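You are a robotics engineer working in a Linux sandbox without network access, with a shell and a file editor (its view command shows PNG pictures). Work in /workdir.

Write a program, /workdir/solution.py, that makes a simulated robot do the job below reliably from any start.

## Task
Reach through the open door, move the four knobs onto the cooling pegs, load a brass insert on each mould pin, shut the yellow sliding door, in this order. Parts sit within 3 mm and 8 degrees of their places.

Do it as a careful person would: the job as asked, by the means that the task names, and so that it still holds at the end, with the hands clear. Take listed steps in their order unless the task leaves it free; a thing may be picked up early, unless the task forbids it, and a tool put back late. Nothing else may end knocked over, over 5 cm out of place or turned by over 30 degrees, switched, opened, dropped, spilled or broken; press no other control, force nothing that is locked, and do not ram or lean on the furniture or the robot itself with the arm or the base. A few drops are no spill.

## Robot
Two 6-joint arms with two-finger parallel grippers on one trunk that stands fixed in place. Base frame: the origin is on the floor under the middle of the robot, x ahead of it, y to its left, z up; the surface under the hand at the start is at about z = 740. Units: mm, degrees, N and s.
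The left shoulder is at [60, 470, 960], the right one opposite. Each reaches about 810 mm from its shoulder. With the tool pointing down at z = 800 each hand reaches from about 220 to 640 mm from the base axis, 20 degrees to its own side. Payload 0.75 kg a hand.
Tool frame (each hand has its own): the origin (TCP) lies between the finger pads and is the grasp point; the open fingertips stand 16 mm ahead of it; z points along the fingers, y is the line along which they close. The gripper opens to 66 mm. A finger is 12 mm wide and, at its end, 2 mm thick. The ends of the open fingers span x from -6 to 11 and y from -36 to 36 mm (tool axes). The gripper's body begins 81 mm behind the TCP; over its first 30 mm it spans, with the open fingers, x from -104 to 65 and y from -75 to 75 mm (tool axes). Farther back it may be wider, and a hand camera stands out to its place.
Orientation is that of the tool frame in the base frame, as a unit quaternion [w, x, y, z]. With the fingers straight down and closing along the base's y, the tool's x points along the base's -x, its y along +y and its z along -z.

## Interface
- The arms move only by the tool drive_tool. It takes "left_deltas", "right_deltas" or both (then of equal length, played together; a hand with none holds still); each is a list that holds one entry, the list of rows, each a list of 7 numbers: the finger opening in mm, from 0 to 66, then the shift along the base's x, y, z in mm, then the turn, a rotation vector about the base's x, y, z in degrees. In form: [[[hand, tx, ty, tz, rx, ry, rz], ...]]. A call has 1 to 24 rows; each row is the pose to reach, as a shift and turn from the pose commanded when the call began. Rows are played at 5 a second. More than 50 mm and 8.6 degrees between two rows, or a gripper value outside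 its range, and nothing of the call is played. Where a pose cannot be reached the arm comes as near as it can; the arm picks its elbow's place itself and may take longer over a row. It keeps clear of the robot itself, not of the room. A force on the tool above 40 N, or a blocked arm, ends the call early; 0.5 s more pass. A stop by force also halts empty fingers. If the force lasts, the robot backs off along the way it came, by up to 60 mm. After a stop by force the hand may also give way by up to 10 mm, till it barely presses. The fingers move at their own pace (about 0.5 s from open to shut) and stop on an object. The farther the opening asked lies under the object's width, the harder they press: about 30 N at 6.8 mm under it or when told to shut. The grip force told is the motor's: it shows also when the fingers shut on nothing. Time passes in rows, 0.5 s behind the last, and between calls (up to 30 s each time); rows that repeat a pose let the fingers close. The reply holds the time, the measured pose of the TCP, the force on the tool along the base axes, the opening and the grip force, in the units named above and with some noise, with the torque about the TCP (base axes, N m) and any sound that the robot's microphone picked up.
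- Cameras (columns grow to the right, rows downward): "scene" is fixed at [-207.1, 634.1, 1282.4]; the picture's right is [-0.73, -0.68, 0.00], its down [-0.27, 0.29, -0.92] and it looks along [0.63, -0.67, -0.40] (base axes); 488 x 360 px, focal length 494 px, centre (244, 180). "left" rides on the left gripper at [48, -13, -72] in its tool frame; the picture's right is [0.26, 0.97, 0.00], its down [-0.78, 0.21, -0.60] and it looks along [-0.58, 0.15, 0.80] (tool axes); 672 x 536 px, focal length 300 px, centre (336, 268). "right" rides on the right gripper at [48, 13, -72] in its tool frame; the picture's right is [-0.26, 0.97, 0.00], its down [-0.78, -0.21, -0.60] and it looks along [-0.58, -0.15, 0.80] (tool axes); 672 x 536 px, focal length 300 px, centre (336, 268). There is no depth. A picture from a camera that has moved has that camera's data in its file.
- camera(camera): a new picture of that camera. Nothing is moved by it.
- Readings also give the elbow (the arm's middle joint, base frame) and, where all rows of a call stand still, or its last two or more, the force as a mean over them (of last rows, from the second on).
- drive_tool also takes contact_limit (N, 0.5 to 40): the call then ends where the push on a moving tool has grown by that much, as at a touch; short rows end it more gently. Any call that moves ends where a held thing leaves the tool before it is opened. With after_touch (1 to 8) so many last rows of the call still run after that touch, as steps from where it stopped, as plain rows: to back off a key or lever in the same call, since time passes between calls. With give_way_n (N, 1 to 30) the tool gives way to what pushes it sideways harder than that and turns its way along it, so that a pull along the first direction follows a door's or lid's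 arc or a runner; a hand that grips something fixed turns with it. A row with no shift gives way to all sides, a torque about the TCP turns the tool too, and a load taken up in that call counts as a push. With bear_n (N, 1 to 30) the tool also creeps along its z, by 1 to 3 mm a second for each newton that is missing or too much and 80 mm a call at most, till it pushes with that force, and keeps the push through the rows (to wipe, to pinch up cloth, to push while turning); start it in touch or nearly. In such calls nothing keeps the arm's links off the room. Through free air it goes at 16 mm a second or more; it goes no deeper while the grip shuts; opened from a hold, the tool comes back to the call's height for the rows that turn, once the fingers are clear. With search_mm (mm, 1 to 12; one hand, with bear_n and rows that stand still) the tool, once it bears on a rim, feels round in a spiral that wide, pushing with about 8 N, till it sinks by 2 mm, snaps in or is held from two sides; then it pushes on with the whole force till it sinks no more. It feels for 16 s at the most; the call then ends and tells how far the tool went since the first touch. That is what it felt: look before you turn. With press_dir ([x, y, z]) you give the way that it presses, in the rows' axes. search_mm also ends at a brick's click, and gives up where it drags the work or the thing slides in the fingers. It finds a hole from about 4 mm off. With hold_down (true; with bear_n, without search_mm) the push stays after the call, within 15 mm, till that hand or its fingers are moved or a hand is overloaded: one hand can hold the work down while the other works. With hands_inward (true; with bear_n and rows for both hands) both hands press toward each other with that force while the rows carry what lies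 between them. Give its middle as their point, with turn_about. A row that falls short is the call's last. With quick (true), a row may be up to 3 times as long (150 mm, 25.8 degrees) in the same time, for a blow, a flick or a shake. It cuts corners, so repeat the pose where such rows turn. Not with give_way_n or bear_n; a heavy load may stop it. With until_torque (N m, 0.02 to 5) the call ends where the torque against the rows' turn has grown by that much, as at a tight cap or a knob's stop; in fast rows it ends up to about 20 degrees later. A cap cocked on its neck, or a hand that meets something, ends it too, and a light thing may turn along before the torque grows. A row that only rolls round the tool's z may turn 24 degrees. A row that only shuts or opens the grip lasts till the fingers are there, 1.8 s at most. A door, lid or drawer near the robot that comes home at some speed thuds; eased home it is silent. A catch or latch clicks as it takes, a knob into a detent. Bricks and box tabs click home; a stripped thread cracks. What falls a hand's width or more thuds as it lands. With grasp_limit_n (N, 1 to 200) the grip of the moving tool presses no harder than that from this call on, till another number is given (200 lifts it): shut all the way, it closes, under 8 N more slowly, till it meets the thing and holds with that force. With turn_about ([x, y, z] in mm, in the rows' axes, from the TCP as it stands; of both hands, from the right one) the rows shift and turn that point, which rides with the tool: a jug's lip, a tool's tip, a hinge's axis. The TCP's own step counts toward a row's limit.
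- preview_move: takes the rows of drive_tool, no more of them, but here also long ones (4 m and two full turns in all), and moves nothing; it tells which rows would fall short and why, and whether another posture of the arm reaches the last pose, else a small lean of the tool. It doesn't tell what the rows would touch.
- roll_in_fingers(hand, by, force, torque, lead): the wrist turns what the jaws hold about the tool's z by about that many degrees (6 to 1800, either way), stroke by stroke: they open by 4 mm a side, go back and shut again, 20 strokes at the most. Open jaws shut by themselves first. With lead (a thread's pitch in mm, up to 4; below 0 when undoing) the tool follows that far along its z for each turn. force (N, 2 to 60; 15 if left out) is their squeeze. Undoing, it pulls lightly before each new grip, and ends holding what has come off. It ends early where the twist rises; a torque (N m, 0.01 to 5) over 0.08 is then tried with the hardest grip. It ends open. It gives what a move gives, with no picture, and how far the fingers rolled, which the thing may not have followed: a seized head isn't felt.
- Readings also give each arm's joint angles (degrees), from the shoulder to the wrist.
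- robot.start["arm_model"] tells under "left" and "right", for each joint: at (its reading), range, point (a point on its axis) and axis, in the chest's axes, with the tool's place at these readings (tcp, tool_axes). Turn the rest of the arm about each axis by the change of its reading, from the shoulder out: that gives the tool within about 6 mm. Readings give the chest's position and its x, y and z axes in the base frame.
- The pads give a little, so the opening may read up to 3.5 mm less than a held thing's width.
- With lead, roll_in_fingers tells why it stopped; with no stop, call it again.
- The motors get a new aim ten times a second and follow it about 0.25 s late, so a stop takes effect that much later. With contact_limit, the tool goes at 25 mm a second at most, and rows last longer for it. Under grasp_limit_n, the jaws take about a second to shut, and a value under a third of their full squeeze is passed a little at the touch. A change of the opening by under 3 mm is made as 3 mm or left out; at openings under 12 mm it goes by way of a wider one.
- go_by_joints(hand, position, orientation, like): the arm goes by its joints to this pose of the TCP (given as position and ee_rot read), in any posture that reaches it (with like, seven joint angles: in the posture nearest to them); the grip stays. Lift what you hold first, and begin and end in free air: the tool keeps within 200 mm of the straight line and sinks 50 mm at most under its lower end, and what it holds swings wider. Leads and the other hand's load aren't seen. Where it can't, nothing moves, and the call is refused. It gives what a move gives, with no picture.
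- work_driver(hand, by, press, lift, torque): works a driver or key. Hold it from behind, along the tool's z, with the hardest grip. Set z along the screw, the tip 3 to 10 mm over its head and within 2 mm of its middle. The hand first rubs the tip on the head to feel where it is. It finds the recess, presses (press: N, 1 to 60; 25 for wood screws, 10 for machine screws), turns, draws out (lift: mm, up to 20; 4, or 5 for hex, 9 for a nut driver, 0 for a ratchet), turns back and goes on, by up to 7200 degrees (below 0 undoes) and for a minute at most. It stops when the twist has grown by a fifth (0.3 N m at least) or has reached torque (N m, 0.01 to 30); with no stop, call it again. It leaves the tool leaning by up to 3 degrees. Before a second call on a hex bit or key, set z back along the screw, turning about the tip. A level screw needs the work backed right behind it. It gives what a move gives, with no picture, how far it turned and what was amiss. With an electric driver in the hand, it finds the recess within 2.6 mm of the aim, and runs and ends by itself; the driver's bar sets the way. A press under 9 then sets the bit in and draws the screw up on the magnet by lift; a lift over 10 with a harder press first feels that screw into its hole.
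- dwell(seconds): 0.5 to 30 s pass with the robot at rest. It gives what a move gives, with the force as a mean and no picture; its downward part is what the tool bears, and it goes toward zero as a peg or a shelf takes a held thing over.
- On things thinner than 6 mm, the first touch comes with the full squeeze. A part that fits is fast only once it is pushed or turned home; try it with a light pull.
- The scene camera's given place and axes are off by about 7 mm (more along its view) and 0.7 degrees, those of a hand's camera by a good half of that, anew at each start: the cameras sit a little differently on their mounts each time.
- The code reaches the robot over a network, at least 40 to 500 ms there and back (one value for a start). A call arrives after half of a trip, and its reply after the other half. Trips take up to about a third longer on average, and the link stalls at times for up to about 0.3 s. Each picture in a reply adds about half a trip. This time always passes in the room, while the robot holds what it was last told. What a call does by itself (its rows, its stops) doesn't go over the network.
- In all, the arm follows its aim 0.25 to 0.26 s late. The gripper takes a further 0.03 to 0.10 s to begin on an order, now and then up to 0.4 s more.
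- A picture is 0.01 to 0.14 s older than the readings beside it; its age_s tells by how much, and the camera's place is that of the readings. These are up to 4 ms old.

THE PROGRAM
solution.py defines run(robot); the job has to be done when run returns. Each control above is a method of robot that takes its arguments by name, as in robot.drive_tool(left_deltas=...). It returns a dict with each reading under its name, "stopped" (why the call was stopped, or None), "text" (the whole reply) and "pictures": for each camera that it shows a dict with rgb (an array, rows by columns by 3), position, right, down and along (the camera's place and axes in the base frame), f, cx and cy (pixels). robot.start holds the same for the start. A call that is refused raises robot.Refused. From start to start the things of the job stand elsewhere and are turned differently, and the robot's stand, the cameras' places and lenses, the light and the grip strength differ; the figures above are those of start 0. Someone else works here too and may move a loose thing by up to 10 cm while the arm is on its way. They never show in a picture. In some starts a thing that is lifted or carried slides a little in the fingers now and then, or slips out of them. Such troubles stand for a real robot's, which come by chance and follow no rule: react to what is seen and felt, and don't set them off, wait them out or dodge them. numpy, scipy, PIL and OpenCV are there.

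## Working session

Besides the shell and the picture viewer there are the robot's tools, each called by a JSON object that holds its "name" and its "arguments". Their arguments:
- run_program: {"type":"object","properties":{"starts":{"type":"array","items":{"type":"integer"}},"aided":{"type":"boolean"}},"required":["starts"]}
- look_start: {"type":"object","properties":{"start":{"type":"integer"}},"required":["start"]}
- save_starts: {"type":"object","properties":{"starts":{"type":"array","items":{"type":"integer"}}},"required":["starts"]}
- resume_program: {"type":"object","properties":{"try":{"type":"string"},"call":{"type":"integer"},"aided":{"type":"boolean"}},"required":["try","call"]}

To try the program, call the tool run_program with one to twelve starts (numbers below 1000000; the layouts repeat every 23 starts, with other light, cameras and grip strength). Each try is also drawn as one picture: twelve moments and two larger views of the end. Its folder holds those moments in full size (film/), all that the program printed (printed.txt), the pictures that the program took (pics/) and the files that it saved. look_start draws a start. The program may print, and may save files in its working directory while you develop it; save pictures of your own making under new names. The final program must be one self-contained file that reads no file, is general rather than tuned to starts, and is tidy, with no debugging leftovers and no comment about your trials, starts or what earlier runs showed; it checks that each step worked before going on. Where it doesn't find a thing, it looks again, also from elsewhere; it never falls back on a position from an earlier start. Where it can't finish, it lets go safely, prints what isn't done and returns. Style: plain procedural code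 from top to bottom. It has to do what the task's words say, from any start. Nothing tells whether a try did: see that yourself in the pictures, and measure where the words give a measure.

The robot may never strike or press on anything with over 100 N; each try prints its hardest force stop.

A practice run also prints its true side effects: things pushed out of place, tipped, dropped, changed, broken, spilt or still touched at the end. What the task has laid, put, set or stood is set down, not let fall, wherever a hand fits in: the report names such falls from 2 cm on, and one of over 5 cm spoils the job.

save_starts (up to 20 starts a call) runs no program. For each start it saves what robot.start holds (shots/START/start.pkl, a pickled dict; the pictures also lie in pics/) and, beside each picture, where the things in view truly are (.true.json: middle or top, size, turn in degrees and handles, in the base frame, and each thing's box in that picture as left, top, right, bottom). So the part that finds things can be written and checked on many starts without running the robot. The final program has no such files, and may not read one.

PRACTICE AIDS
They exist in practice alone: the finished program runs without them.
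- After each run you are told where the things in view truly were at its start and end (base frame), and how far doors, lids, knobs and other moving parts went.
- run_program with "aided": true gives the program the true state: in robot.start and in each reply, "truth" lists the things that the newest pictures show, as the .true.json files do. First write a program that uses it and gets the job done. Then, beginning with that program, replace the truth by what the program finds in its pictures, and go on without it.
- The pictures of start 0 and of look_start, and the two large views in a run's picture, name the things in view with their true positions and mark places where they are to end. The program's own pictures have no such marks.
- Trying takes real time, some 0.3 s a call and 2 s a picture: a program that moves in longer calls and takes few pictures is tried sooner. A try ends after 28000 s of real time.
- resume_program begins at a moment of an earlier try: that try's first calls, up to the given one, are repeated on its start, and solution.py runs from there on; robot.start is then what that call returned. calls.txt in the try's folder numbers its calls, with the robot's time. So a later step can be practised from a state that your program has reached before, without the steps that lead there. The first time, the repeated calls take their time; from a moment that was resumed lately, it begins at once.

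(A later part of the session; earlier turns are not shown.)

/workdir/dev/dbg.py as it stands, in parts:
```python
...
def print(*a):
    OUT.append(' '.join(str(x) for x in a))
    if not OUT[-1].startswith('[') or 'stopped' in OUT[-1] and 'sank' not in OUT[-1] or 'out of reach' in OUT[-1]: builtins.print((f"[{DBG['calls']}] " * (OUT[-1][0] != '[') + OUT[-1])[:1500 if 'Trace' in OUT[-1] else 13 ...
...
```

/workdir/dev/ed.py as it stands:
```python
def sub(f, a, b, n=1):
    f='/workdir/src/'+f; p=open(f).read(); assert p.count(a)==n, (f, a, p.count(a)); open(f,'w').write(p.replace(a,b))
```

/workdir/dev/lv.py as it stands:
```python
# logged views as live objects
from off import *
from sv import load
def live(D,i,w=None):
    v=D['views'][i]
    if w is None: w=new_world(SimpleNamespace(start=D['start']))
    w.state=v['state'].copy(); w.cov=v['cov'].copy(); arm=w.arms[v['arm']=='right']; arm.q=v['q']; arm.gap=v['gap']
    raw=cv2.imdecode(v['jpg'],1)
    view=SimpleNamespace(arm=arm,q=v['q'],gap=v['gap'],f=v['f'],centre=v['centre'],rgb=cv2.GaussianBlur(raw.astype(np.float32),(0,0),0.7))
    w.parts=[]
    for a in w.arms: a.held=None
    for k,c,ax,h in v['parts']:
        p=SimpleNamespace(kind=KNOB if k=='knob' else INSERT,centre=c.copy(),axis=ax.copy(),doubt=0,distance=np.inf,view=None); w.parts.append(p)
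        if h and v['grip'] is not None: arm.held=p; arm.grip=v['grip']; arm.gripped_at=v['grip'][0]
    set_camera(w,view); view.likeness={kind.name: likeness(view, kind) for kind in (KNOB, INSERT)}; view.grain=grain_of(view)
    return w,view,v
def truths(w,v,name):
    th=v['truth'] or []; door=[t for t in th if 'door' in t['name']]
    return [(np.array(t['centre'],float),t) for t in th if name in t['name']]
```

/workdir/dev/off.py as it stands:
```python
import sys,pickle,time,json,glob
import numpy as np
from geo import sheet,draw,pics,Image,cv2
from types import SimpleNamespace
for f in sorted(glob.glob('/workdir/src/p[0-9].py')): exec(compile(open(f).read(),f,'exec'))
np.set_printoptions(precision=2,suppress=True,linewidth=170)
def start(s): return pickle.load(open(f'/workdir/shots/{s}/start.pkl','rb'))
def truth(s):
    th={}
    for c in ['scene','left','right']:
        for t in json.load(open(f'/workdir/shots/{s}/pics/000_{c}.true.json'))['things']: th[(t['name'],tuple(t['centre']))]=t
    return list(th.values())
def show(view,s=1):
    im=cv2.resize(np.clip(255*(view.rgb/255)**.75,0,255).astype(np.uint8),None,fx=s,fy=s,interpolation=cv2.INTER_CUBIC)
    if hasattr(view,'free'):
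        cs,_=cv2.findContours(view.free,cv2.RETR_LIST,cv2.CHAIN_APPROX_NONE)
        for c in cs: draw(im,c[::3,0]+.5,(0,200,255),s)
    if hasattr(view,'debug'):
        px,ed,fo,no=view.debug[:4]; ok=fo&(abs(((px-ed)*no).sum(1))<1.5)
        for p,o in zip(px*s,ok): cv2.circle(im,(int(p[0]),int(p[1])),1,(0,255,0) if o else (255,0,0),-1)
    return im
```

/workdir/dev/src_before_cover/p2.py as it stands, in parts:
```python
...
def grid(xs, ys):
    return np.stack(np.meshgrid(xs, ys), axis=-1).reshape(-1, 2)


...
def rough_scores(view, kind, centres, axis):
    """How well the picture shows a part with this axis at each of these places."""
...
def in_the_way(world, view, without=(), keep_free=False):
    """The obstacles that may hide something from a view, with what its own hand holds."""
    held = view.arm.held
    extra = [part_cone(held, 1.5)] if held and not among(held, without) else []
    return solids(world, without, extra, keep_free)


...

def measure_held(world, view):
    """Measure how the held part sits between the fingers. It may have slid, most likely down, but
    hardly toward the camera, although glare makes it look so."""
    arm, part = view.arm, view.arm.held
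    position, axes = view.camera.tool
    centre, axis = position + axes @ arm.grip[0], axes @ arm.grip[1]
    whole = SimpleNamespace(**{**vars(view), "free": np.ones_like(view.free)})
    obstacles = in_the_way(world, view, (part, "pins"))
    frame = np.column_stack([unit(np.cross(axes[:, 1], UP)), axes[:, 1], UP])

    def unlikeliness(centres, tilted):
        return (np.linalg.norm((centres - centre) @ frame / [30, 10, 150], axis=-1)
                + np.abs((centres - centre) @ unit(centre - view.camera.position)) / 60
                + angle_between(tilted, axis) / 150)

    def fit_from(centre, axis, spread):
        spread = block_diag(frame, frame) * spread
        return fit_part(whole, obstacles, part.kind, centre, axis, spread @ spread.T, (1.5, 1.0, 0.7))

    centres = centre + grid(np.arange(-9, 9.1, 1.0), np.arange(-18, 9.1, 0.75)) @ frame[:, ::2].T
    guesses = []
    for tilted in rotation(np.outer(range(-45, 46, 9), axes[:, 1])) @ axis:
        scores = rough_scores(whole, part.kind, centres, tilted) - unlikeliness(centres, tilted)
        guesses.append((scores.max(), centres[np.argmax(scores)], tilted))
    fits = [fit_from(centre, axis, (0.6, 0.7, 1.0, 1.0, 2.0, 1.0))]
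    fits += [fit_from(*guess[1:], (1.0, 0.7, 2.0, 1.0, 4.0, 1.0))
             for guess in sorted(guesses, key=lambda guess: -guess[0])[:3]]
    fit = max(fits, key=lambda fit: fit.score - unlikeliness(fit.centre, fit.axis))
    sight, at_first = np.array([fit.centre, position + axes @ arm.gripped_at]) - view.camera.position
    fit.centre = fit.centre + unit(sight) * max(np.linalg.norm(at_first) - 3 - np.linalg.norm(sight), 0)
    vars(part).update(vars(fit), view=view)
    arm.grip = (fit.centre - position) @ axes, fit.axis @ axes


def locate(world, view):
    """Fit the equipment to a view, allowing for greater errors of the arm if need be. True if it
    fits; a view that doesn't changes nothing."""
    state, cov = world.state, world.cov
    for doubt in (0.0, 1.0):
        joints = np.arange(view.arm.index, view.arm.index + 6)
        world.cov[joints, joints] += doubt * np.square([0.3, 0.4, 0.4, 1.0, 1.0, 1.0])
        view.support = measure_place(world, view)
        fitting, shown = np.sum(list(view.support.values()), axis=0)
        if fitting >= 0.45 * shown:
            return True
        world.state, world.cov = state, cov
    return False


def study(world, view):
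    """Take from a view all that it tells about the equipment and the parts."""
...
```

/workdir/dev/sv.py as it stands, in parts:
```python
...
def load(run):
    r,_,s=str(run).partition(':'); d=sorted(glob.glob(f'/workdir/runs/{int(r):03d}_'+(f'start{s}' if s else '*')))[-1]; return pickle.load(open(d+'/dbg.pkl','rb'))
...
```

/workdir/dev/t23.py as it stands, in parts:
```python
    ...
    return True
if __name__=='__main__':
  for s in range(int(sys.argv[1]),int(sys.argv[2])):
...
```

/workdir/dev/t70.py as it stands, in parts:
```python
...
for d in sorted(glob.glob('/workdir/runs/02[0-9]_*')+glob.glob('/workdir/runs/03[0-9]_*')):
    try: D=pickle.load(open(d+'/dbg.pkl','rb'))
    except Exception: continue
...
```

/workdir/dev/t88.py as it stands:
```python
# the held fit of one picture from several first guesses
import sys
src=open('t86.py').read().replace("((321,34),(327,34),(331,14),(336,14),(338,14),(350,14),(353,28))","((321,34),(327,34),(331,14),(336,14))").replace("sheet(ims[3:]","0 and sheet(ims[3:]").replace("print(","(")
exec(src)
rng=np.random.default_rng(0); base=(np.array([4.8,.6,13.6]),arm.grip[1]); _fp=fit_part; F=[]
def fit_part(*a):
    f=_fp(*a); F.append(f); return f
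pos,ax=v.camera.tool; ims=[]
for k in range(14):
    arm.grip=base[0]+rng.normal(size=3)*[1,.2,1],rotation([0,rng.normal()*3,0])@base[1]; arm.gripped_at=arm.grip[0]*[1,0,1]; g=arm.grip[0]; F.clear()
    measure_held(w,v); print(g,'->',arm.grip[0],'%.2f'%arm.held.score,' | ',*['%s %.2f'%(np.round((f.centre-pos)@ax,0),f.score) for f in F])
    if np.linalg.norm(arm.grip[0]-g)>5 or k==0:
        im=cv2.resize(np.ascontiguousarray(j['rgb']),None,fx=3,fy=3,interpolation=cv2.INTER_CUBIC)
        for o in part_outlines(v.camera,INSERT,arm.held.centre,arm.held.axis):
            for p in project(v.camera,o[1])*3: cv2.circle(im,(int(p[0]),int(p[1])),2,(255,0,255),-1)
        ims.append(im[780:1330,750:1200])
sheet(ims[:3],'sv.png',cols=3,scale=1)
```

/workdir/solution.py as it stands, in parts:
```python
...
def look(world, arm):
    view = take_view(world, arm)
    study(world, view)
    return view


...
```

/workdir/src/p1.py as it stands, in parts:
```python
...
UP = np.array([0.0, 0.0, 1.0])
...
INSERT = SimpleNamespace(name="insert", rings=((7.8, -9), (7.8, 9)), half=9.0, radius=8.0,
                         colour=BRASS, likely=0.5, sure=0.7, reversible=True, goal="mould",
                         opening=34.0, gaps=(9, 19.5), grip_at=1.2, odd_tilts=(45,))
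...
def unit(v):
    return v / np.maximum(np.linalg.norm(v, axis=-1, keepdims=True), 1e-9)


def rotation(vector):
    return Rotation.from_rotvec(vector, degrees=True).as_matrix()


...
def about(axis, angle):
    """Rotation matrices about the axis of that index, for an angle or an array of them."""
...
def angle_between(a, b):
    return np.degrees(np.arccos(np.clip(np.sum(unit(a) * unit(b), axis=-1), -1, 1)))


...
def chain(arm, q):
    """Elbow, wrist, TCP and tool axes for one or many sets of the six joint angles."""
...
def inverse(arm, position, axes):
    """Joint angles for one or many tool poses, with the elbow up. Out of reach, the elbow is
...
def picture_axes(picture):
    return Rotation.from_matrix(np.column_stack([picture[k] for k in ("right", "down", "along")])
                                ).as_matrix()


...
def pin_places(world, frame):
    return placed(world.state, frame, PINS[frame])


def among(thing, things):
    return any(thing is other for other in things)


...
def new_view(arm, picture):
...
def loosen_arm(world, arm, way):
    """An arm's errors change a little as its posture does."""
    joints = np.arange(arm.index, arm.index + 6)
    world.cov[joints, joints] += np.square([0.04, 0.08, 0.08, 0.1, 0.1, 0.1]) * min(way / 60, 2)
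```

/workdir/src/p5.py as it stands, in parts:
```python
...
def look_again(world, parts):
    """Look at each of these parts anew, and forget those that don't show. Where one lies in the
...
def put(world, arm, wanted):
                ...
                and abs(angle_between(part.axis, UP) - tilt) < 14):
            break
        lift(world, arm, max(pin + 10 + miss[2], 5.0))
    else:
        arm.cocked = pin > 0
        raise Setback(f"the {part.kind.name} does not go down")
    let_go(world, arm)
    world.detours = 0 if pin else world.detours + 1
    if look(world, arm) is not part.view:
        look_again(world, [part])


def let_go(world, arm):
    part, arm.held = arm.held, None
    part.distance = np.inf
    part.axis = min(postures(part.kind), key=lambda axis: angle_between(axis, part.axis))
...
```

View /workdir/pics/sv.png

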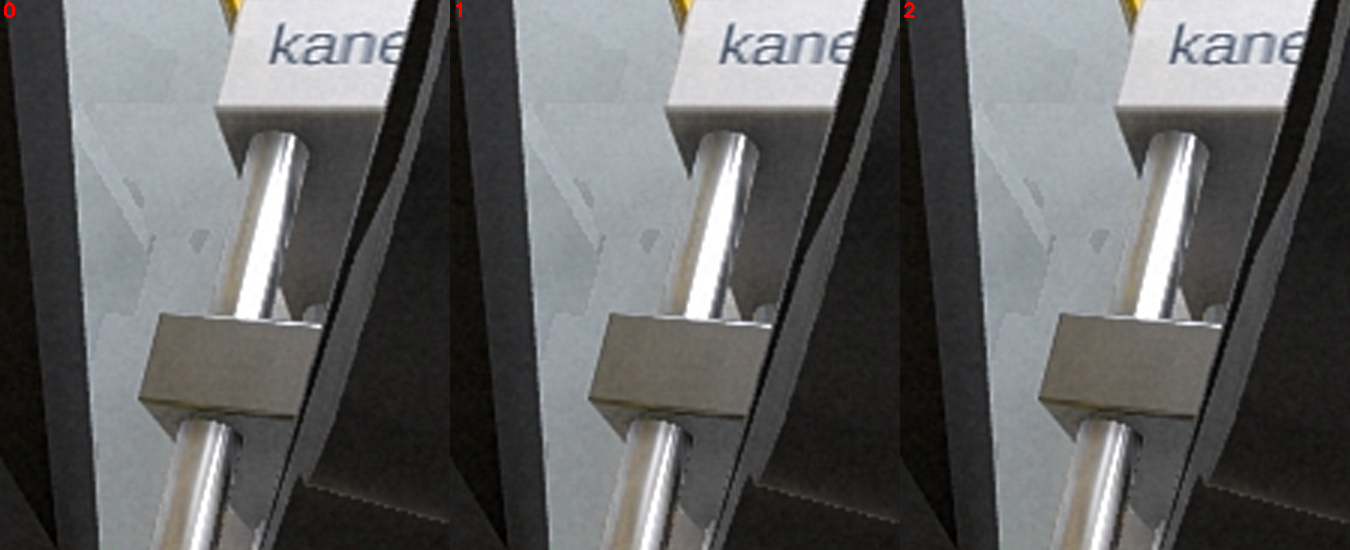

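```bash
cd /workdir/dev; rm -rf src_before_held; cp -r ../src src_before_held; python3 - <<'E'
from ed import sub
sub('p2.py','''    """Measure how the held part sits between the fingers. It may have slid, most likely down, but
    hardly toward the camera, although glare makes it look so."""''','''    """Measure how the held part sits between the fingers. It may be where it was gripped, or have
    slid, most likely down, but hardly toward the camera, although glare makes it look so."""''')
sub('p2.py','''    centres = centre + grid(np.arange(-9, 9.1, 1.0), np.arange(-18, 9.1, 0.75)) @ frame[:, ::2].T
    guesses = []
    for tilted in rotation(np.outer(range(-45, 46, 9), axes[:, 1])) @ axis:
        scores = rough_scores(whole, part.kind, centres, tilted) - unlikeliness(centres, tilted)
        guesses.append((scores.max(), centres[np.argmax(scores)], tilted))
    fits = [fit_from(centre, axis, (0.6, 0.7, 1.0, 1.0, 2.0, 1.0))]
    fits += [fit_from(*guess[1:], (1.0, 0.7, 2.0, 1.0, 4.0, 1.0))
             for guess in sorted(guesses, key=lambda guess: -guess[0])[:3]]
    fit = max(fits, key=lambda fit: fit.score - unlikeliness(fit.centre, fit.axis))
    sight, at_first = np.array([fit.centre, position + axes @ arm.gripped_at]) - view.camera.position
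''','''    def best_fits(centres, count):
        guesses = []
        for tilted in rotation(np.outer(range(-45, 46, 9), axes[:, 1])) @ axis:
            scores = rough_scores(whole, part.kind, centres, tilted) - unlikeliness(centres, tilted)
            guesses.append((scores.max(), centres[np.argmax(scores)], tilted))
        return [fit_from(*guess[1:], (1.0, 0.7, 2.0, 1.0, 4.0, 1.0))
                for guess in sorted(guesses, key=lambda guess: -guess[0])[:count]]

    gripped, near = position + axes @ arm.gripped_at, np.arange(-3, 3.1, 0.75)
    fits = [fit_from(centre, axis, (0.6, 0.7, 1.0, 1.0, 2.0, 1.0)),
            *best_fits(centre + grid(np.arange(-9, 9.1, 1.0), np.arange(-18, 9.1, 0.75)) @ frame[:, ::2].T, 3),
            *best_fits(gripped + grid(near, near) @ frame[:, ::2].T, 2)]
    fit = max(fits, key=lambda fit: fit.score - unlikeliness(fit.centre, fit.axis))
    sight, at_first = np.array([fit.centre, gripped]) - view.camera.position
''')
E
sed -i 's/^def fit_part(\*a):/def fit_part(*a):/; s/F.clear()$/F.clear()/' t88.py; python3 t88.py
```

```text
[ 4.9  0.6 14.2] -> [ 4.3  0.3 15.2] 0.48  | 
[ 4.3  0.7 14.9] -> [ 4.3  0.4 15.1] 0.49  | 
[ 4.1  0.3 13. ] -> [ 4.7  0.2 14.6] 0.46  | 
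[ 2.5  0.6 12.4] -> [ 3.9  0.5 15.5] 0.53  | 
[ 4.3  0.5 14. ] -> [ 4.6  0.3 14.4] 0.47  | 
[ 4.7  0.9 12.9] -> [ 5.1  0.7 13.7] 0.49  | 
[ 5.7  0.6 12.9] -> [ 6.2  0.5 13.1] 0.43  | 
[ 4.3  0.6 12.6] -> [ 4.4  0.4 15.4] 0.46  | 
[ 4.6  0.7 13.8] -> [ 4.4  0.3 14.9] 0.49  | 
[ 4.1  0.6 14.4] -> [ 4.4  0.5 14.7] 0.51  | 
[ 3.5  0.9 14.9] -> [ 4.   0.7 15.7] 0.52  | 
[ 5.1  0.5 15.1] -> [ 4.3  0.6 14.8] 0.52  | 
[ 6.6  0.9 14. ] -> [ 3.7  0.5 15.9] 0.53  | 
[ 4.8  0.7 12.3] -> [ 4.1  0.4 15.6] 0.49  | 
```

```bash
cd /workdir/dev; cat > t89.py <<'E'
# held fits, old and new, along the logged views
import os; os.environ['OMP_NUM_THREADS']=os.environ['OPENBLAS_NUM_THREADS']='1'
from lv import *
import lv,off,re
cv2.setNumThreads(1)
old=dict(vars(off)); s=open('src_before_held/p2.py').read(); exec(s[s.index('def measure_held'):s.index('def locate')],old)
def job(d):
    D=pickle.load(open(d+'/dbg.pkl','rb')); out=[]; rng=np.random.default_rng(1); chain=None; w=None
    door=[t for v in D['views'] for t in (v['truth'] or []) if 'door' in t['name']]
    if not door: return out
    o=np.array(door[0]['centre'][:2])+[81,-383.4]
    for i,v in enumerate(D['views']):
        if v['grip'] is None: chain=None; continue
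        w,view,_=live(D,i,w); arm=view.arm; part=arm.held
        if chain is None:
            g=(v['grip'][0]*[1,0,1]+rng.normal(size=3)*[1,0,1],rotation([0,2*rng.normal(),0])@unit(v['grip'][1])); first=g[0]; chain=[g,g]; n=0
        n+=1
        if n>6: continue
        res=[]
        for k,f in enumerate((old['measure_held'],measure_held)):
            arm.grip,arm.gripped_at=chain[k],first; t=time.process_time(); f(w,view); chain[k]=arm.grip
            c=part.centre+np.append(o-w.state[24:26],0); T=[np.array(t['centre']) for t in v['truth'] or [] if part.kind.name in t['name']]
            e=min([c-t for t in T],key=np.linalg.norm) if T else np.full(3,np.nan)
            res.append((arm.grip,part.score,e,time.process_time()-t))
        out.append((d.split('/')[-1],i,n,part.kind.name,v['grip'],res))
    return out
if __name__=='__main__':
    from multiprocessing import Pool
    ds=[d for r in sys.argv[1:] for d in sorted(glob.glob(f'/workdir/runs/0{r}_*'))]
    R=sum(Pool(2).map(job,ds,1),[]); pickle.dump(R,open('held.pkl','wb'))
    for kind in ('knob','insert'):
        for k in (0,1):
            E=np.array([r[5][k][2] for r in R if r[3]==kind and r[2]>1]); E=E[np.linalg.norm(E,axis=1)<25]
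            print(kind,'new' if k else 'old',len(E),'aside',np.percentile(np.linalg.norm(E[:,:2],axis=1),[50,90,99,100]),'z',np.percentile(abs(E[:,2]),[50,90,99,100]),'cpu %.2f'%np.mean([r[5][k][3] for r in R]))
    n=0
    for r in R:
        a,b=r[5]
        if np.linalg.norm(a[0][0]-b[0][0])>2.5 or angle_between(a[0][1],b[0][1])>8:
            n+=1
            if n<30: print(r[:4],'old',a[0][0].round(1),'%.2f'%a[1],a[2].round(1),'new',b[0][0].round(1),'%.2f'%b[1],b[2].round(1),'turn %.0f'%angle_between(a[0][1],b[0][1]))
    print(n)
E
time python3 t89.py 27 29 34 36 39 2>&1 | tail -40
```

```text
knob old 679 aside [1.5 3.5 6.9 8.3] z [1.2 1.9 2.7 3.8] cpu 0.08
knob new 679 aside [1.5 3.6 7.1 8.5] z [1.2 2.  2.8 3.8] cpu 0.11
insert old 605 aside [1.  1.9 3.1 3.5] z [ 0.7  1.5  2.2 10.8] cpu 0.08
insert new 605 aside [1.  1.9 3.1 3.4] z [0.7 1.5 2.  4.5] cpu 0.11
('029_start121', 64, 4, 'insert') old [ 1.3  0.6 12.2] 0.45 [ 0.4  0.1 -0.1] new [ 4.1  0.4 13.7] 0.54 [-0.4  0.8 -3.2] turn 9
('034_start134', 10, 3, 'knob') old [1.7 0.6 5.3] 0.82 [-0.9  1.2  1.7] new [1.5 0.3 6.2] 0.75 [-0.9  0.7  0.9] turn 9
('034_start134', 11, 4, 'knob') old [2.  0.4 5.3] 0.73 [-1.2  1.2  2.1] new [1.5 0.4 6.1] 0.78 [-0.8  0.6  1.5] turn 10
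('034_start136', 35, 4, 'knob') old [ 1.9 -0.7  7.8] 0.80 [ 1.1 -0.9  0.5] new [ 1.4 -0.4  8.2] 0.93 [ 1.7 -1.1  0.4] turn 9
('034_start140', 62, 2, 'insert') old [-5.4  0.6  6.7] 0.72 [ 1.3 -1.   8.5] new [ 0.4  0.4 12.9] 0.82 [ 0.8 -0.3  0. ] turn 0
('034_start140', 63, 3, 'insert') old [-7.4  0.6  5.4] 0.51 [ 0.8 -2.  10.8] new [ 0.4  0.5 13. ] 0.85 [ 0.3 -0.8  0. ] turn 1
('034_start140', 64, 4, 'insert') old [-1.3  0.5  9.9] 0.40 [ 0.7 -0.5  3.3] new [ 0.4  0.5 13. ] 0.62 [ 0.8 -1.  -0.1] turn 2
('036_start143', 110, 4, 'insert') old [ 6.2 -0.5 12.5] 1.09 [ 1.  -1.5 -1.3] new [ 5.8 -0.4 12.9] 1.02 [ 1.4 -1.3 -1.7] turn 9
('036_start145', 104, 3, 'knob') old [-4.5 -0.3 13.5] 0.18 [5.6 2.5 0.7] new [-2.7 -0.1 16. ] 0.20 [ 6.   2.7 -2.4] turn 8
('036_start145', 105, 4, 'knob') old [-4.8 -0.5 13.3] 0.21 [6.2 2.  1.9] new [-2.5 -0.4 16.3] 0.25 [ 6.6  1.8 -1.7] turn 8
('036_start147', 104, 4, 'insert') old [ 2.8 -0.1 13.5] 0.96 [ 0.3 -0.2 -1.1] new [ 2.9 -0.1 13.3] 1.00 [ 0.2 -0.3 -0.9] turn 8
('036_start151', 48, 6, 'knob') old [-0.9 -0.4 11.6] 0.67 [-1.4  1.7  0.6] new [-0.4 -0.5  9.8] 0.52 [-1.5  3.3  1.5] turn 16
12
real	3m12.175s
user	6m12.980s
sys	0m2.323s
```

```bash
cd /workdir/dev; cat > t90.py <<'E'
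from lv import *
import off
D=load('39:219'); w,_,_=live(D,64); arm=w.arms[0]
w.parts=[p for p in w.parts if np.linalg.norm(p.centre-pin_places(w,'mould')[2])>20]; w.lost={'insert'}
print(len(w.parts),pin_places(w,'mould')[2])
def pic(n):
    p=glob.glob(f'/workdir/runs/038_start219/pics/{n:03d}_*.png')[0]; j=json.load(open(p[:-4]+'.json')); j['rgb']=cv2.imread(p)[...,::-1].copy(); return j,w.arms['right' in p]
keep=list(w.parts)
for n,gap in ((353,28),(357,66),(359,66),(361,66),(363,66),(569,66),(577,34),(581,34)):
    j,arm=pic(n); axes=picture_axes(j)@arm.mount[1].T; q0=arm.q; arm.q=inverse(arm,np.array(j['position'])-axes@arm.mount[0],axes); arm.gap=gap
    loosen_arm(w,arm,100); w.parts=list(keep)
    v=new_view(arm,j); study(w,v)
    print(n,[(p.centre-pin_places(w,'mould')[2],p.axis,round(p.score,2)) for p in w.parts if not among(p,keep)])
    foot=pin_places(w,'mould')[2]; ob=in_the_way(w,v,('pins',)); G=[]
    for axis in [UP]+list(about(2,np.arange(0,360,30))@about(1,20)@UP):
        c=foot+UP*13+axis*9; G.append(fit_part(v,ob,INSERT,c,axis,np.diag(np.square([1.5,1.5,2,7,7,7])),(2.5,1.5,1.0)))
    f=max(G,key=lambda f:f.score); print('    perched',f.centre-foot,f.axis,'%.2f %.2f'%(f.score,f.shown))
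E
python3 t90.py; sed -n 1,175p ../src/p4.py
```

```text
7 [439.   35.8 835. ]
353 []
    perched [-3.3 -3.1 21.7] [-0.  -0.2  1. ] 0.46 1.00
357 [(array([-2. , -4. , 12.1]), array([-0.5, -0.3,  0.8]), np.float64(1.22))]
    perched [-2.4  2.1 21. ] [-0.2  0.3  0.9] 0.46 0.73
359 [(array([-2.6, -4.1, 12.1]), array([-0.5, -0.3,  0.8]), np.float64(1.19))]
    perched [-3.5 -1.9 21.2] [-0.3 -0.2  1. ] 0.43 0.97
361 []
    perched [-3.5 -0.5 20.8] [-0.3  0.   0.9] 0.21 0.30
363 [(array([  0.5, -10.2,  12.4]), array([-0.5, -0.3,  0.8]), np.float64(0.96))]
    perched [-2.9  2.1 20.4] [-0.1  0.4  0.9] 0.51 1.00
569 [(array([-6.1, -6.1, 12.6]), array([-0.5, -0.3,  0.8]), np.float64(1.12))]
    perched [-3.4 -0.6 20.6] [-0.3  0.   1. ] 0.82 1.00
577 [(array([ 2. ,  1.2, 12.9]), array([-0.5, -0.4,  0.8]), np.float64(0.74))]
    perched [-2.7 -2.8 21.5] [ 0.  -0.2  1. ] 0.37 1.00
581 [(array([-0.9, -0.3, 13. ]), array([-0.5, -0.4,  0.8]), np.float64(0.99))]
    perched [-2.9  0.2 19.9] [-0.1  0.4  0.9] 0.52 1.00


# ---------------------------------------------------------------------------------------------
# Choosing what to do next. A job is its cost, the arm, the part, the attitude of the grip, the
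# part's end that is to be the top, and the target (frame and foot) where it is to stand.
# ---------------------------------------------------------------------------------------------
NO_JOB = (np.inf,)


def cheapest(options):
    return min(options, key=lambda option: option[0], default=NO_JOB)


def room_cost(room):
    return (np.maximum(7 - room, 0) / 1.5) ** 2


def way_out(attitudes, slant):
    """How the hand moves for each mm that it rises from a grip: with a slant, it also draws back."""
    return UP - slant * attitudes[..., 2] * [1, 1, 0]


def pose_costs(world, arm, obstacles, positions, attitudes, gap, rises=RISES, slant=0.0):
    """What it costs to come down to each of these poses: infinite where the arm doesn't reach or
    has no room. After setbacks the costs vary by chance, so that other ways are tried."""
    joints = np.array([inverse(arm, positions + rise * way_out(attitudes, slant), attitudes) for rise in rises])
    good = reachable(joints).all(0) & (np.ptp(joints, axis=0).max(-1) < 45)
    room = np.full(good.shape, np.inf)
    for level in joints:
        if good.any():
            room[good] = np.minimum(room[good], clearance(arm, obstacles, level[good], gap))
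            good &= room > max(1.0 - 0.5 * world.setbacks, -2.0)
    costs = posture_cost(joints[0]) + room_cost(room)
    costs += 0.7 * min(world.setbacks, 4) * world.random.random(costs.shape)
    return np.where(good, costs, np.inf)


def plain_fingers(kind):
    """How the fingers go round a part: the extra cost of that, their opening, the point between
    them and the extra height at which they take it, and the way in."""
    return SimpleNamespace(cost=0.0, opening=kind.opening, pad=GRIP_POINT, rise=0.0, slack=2.0,
                           rises=RISES, slant=0.0)


def finger_sets(world, part):
    """The ways for the fingers to go round a part. In a tight place they open less and take it
    near its top with their very tips; unless it is on a pin, they come and go at a slant."""
    on_pin = distance_to(solids(world, [part]), part.centre) < 5
    return [plain_fingers(part.kind),
            *(SimpleNamespace(cost=6.0 + rise, opening=2 * part.kind.radius + 7, pad=TIP_POINT, rise=rise,
                              slack=1.0, rises=(1.5, *RISES[1:]), slant=0.0 if on_pin else SLANT)
              for rise in (3.5, 7.0) if standing(part))]


def attitude_costs(world, arm, obstacles, point, fingers, yaws=YAWS):
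    """What it costs to bring the fingers down on a point, for each yaw and lean."""
    attitudes = hand_attitude(yaws[:, None], LEANS)
    costs = pose_costs(world, arm, obstacles, point + fingers.rise * UP - attitudes @ fingers.pad,
                       attitudes, fingers.opening, fingers.rises, fingers.slant)
    return costs + fingers.cost + ((LEANS - 12) / 25) ** 2


def stand_costs(world, arm, kind, foot, without=()):
    """The least cost, for each lean, of holding a part that stands at this foot."""
    point = foot + UP * (kind.half + kind.grip_at)
    return attitude_costs(world, arm, solids(world, without), point, plain_fingers(kind)).min(0)


def at_lean(costs, lean):
    return costs[LEANS == lean].min(initial=np.inf)


def raising_costs(world, kind, foot):
    """For each yaw, the cost of standing up a part that lies at this foot with its top that way."""
    quarter, half = np.sum(LEANS < LEANS[0] + 90), len(YAWS) // 2
    costs = []
    for arm in world.arms:
        table = attitude_costs(world, arm, solids(world), foot + UP * kind.radius, plain_fingers(kind))
        costs += [(table[:, :-quarter] + table.min(0)[quarter:]).min(1),
                  np.roll((table[:, quarter:] + table.min(0)[:-quarter]).min(1), half)]
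    costs = np.min(costs, axis=0)
    return np.minimum(costs, np.roll(costs, half)) if kind.reversible else costs


def standing(part):
    return part.axis[2] > 0.9


def lying(part):
    return abs(part.axis[2]) < 0.9


def heading_of(axis):
    return np.degrees(np.arctan2(axis[..., 1], axis[..., 0]))


def grip_point(part, top):
    """Where the fingers take a part of which this end is to be the top."""
    return part.centre + part.kind.grip_at * top + 1.5 * lying(part) * UP


def grips(world, arm, part):
    """The ways to take a part: cost, attitude, the end that is to be the top, and the lean with
    which the hand holds it upright. The fingers close across any tilt, but a lying part can also be
    taken by its ends, to be shifted."""
    if abs(part.axis[2]) < 0.975:
        tilt = 5 * round(angle_between(part.axis, UP) / 5)
        yaws, extra = heading_of(part.axis) + SKEWS, (SKEWS[:, None] / 8) ** 2
        choices = [(end * part.axis, yaws + 90 - 90 * side, end * side * tilt)
                   for end in ((1, -1) if part.kind.reversible else (1,)) for side in (1, -1)]
        choices += [(part.axis, yaws + 90 * side, np.inf) for side in (1, -1)]
    elif standing(part):
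        choices, extra = [(part.axis, YAWS, 0)], 0.0
    else:
        choices, extra = [(part.axis, YAWS, np.inf)], 20.0 * (np.abs(LEANS) < 40)
    ring = circle(np.zeros(3), UP, part.kind.radius + 5)
    off_ledges = -unit(ring[floor_under(world, part.centre + ring) > part.centre[2] - 4].sum(0))
    obstacles, ways = solids(world, [part]), []
    for top, yaws, turn in choices:
        costs = np.full((len(yaws), len(LEANS)), np.inf)
        for fingers in finger_sets(world, part):
            if fingers.cost < costs.min():
                point = grip_point(part, top) + fingers.slack * off_ledges
                costs = np.minimum(costs, attitude_costs(world, arm, obstacles, point, fingers, yaws))
        ways += [(column.min(), hand_attitude(yaws[column.argmin()], lean), top, lean + turn)
                 for lean, column in zip(LEANS, (costs + extra).T) if np.isfinite(column.min())]
    return ways


def seated_on(world, part):
    """The index of the pin that a part sits on as it should, or None."""
    offsets = part.centre - UP * part.kind.half - pin_places(world, part.kind.goal)
    index = int(np.argmin(np.linalg.norm(offsets, axis=1)))
    return index if standing(part) and np.linalg.norm(offsets[index]) < 5.5 else None


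def door_aside(world):
    return bool(door_gap(world) < DOOR_TRAVEL / 2)


def behind_door(world, part):
    """Whether a part lies beside the machine where the open door bars the way to it."""
    x, y, _ = in_machine(world, part.centre)
    return x > BOXES["sill"][1][0] - 4 and y > BOXES["bed"][2][1]


def loose_parts(world, kind):
    """The parts that are off their pins and are to be moved while the door stands as it does."""
    return [part for part in parts_of(world, kind)
            if seated_on(world, part) is None and behind_door(world, part) == door_aside(world)]


def parts_near(world, kind, foot, gap):
    """The parts that leave less than this gap to one of a kind that stands at this foot."""
    return [part for part in world.parts if not among(part, [arm.held for arm in world.arms])
            and np.linalg.norm((part.centre - foot)[:2]) < part.kind.radius + kind.radius + gap]


def open_pins(world, kind):
    """The pins, each as frame and foot, that are free for a part of this kind."""
    return [(kind.goal, foot) for foot in PINS[kind.goal] if not (kind is INSERT and door_aside(world))
            and not parts_near(world, kind, placed(world.state, kind.goal, foot), 5)]


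def free_spots(world, kind):
    """Places on the table, each as frame and foot, where a part can be set down for a while."""
    return [("machine", foot) for foot in SPOTS
            if not parts_near(world, kind, placed(world.state, "machine", foot), 24)]


def direct_job(world, kind):
    """The next part that one arm can take straight to a pin, when all are shared out best."""
    parts, pins = loose_parts(world, kind), open_pins(world, kind)
    jobs = [[NO_JOB] * len(pins) for _ in parts]
    for arm in world.arms:
```

```bash
cd /workdir/dev; python3 - <<'E'
from ed import sub
sub('p5.py','''    if look(world, arm) is not part.view:
        look_again(world, [part])


def let_go''','''    if look(world, arm) is not part.view:
        look_again(world, [part])
    if not among(part, world.parts):
        world.lost.add(part.kind.name)


def let_go''')
E
cd ..; ./build.sh; grep -n "^DROPS\|^RESUME" solution.py; sed -n '/^def measure_held/,/^def locate/p' src/p2.py
```

```text
2200:RESUME = None
2201:DROPS = (0,0,0)
def measure_held(world, view):
    """Measure how the held part sits between the fingers. It may be where it was gripped, or have
    slid, most likely down, but hardly toward the camera, although glare makes it look so."""
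    arm, part = view.arm, view.arm.held
    position, axes = view.camera.tool
    centre, axis = position + axes @ arm.grip[0], axes @ arm.grip[1]
    whole = SimpleNamespace(**{**vars(view), "free": np.ones_like(view.free)})
    obstacles = in_the_way(world, view, (part, "pins"))
    frame = np.column_stack([unit(np.cross(axes[:, 1], UP)), axes[:, 1], UP])

    def unlikeliness(centres, tilted):
        return (np.linalg.norm((centres - centre) @ frame / [30, 10, 150], axis=-1)
                + np.abs((centres - centre) @ unit(centre - view.camera.position)) / 60
                + angle_between(tilted, axis) / 150)

    def fit_from(centre, axis, spread):
        spread = block_diag(frame, frame) * spread
        return fit_part(whole, obstacles, part.kind, centre, axis, spread @ spread.T, (1.5, 1.0, 0.7))

    def best_fits(centres, count):
        guesses = []
        for tilted in rotation(np.outer(range(-45, 46, 9), axes[:, 1])) @ axis:
            scores = rough_scores(whole, part.kind, centres, tilted) - unlikeliness(centres, tilted)
            guesses.append((scores.max(), centres[np.argmax(scores)], tilted))
        return [fit_from(*guess[1:], (1.0, 0.7, 2.0, 1.0, 4.0, 1.0))
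                for guess in sorted(guesses, key=lambda guess: -guess[0])[:count]]

    gripped, near = position + axes @ arm.gripped_at, np.arange(-3, 3.1, 0.75)
    fits = [fit_from(centre, axis, (0.6, 0.7, 1.0, 1.0, 2.0, 1.0)),
            *best_fits(centre + grid(np.arange(-9, 9.1, 1.0), np.arange(-18, 9.1, 0.75)) @ frame[:, ::2].T, 3),
            *best_fits(gripped + grid(near, near) @ frame[:, ::2].T, 2)]
    fit = max(fits, key=lambda fit: fit.score - unlikeliness(fit.centre, fit.axis))
    sight, at_first = np.array([fit.centre, gripped]) - view.camera.position
    fit.centre = fit.centre + unit(sight) * max(np.linalg.norm(at_first) - 3 - np.linalg.norm(sight), 0)
    vars(part).update(vars(fit), view=view)
    arm.grip = (fit.centre - position) @ axes, fit.axis @ axes


def locate(world, view):
```

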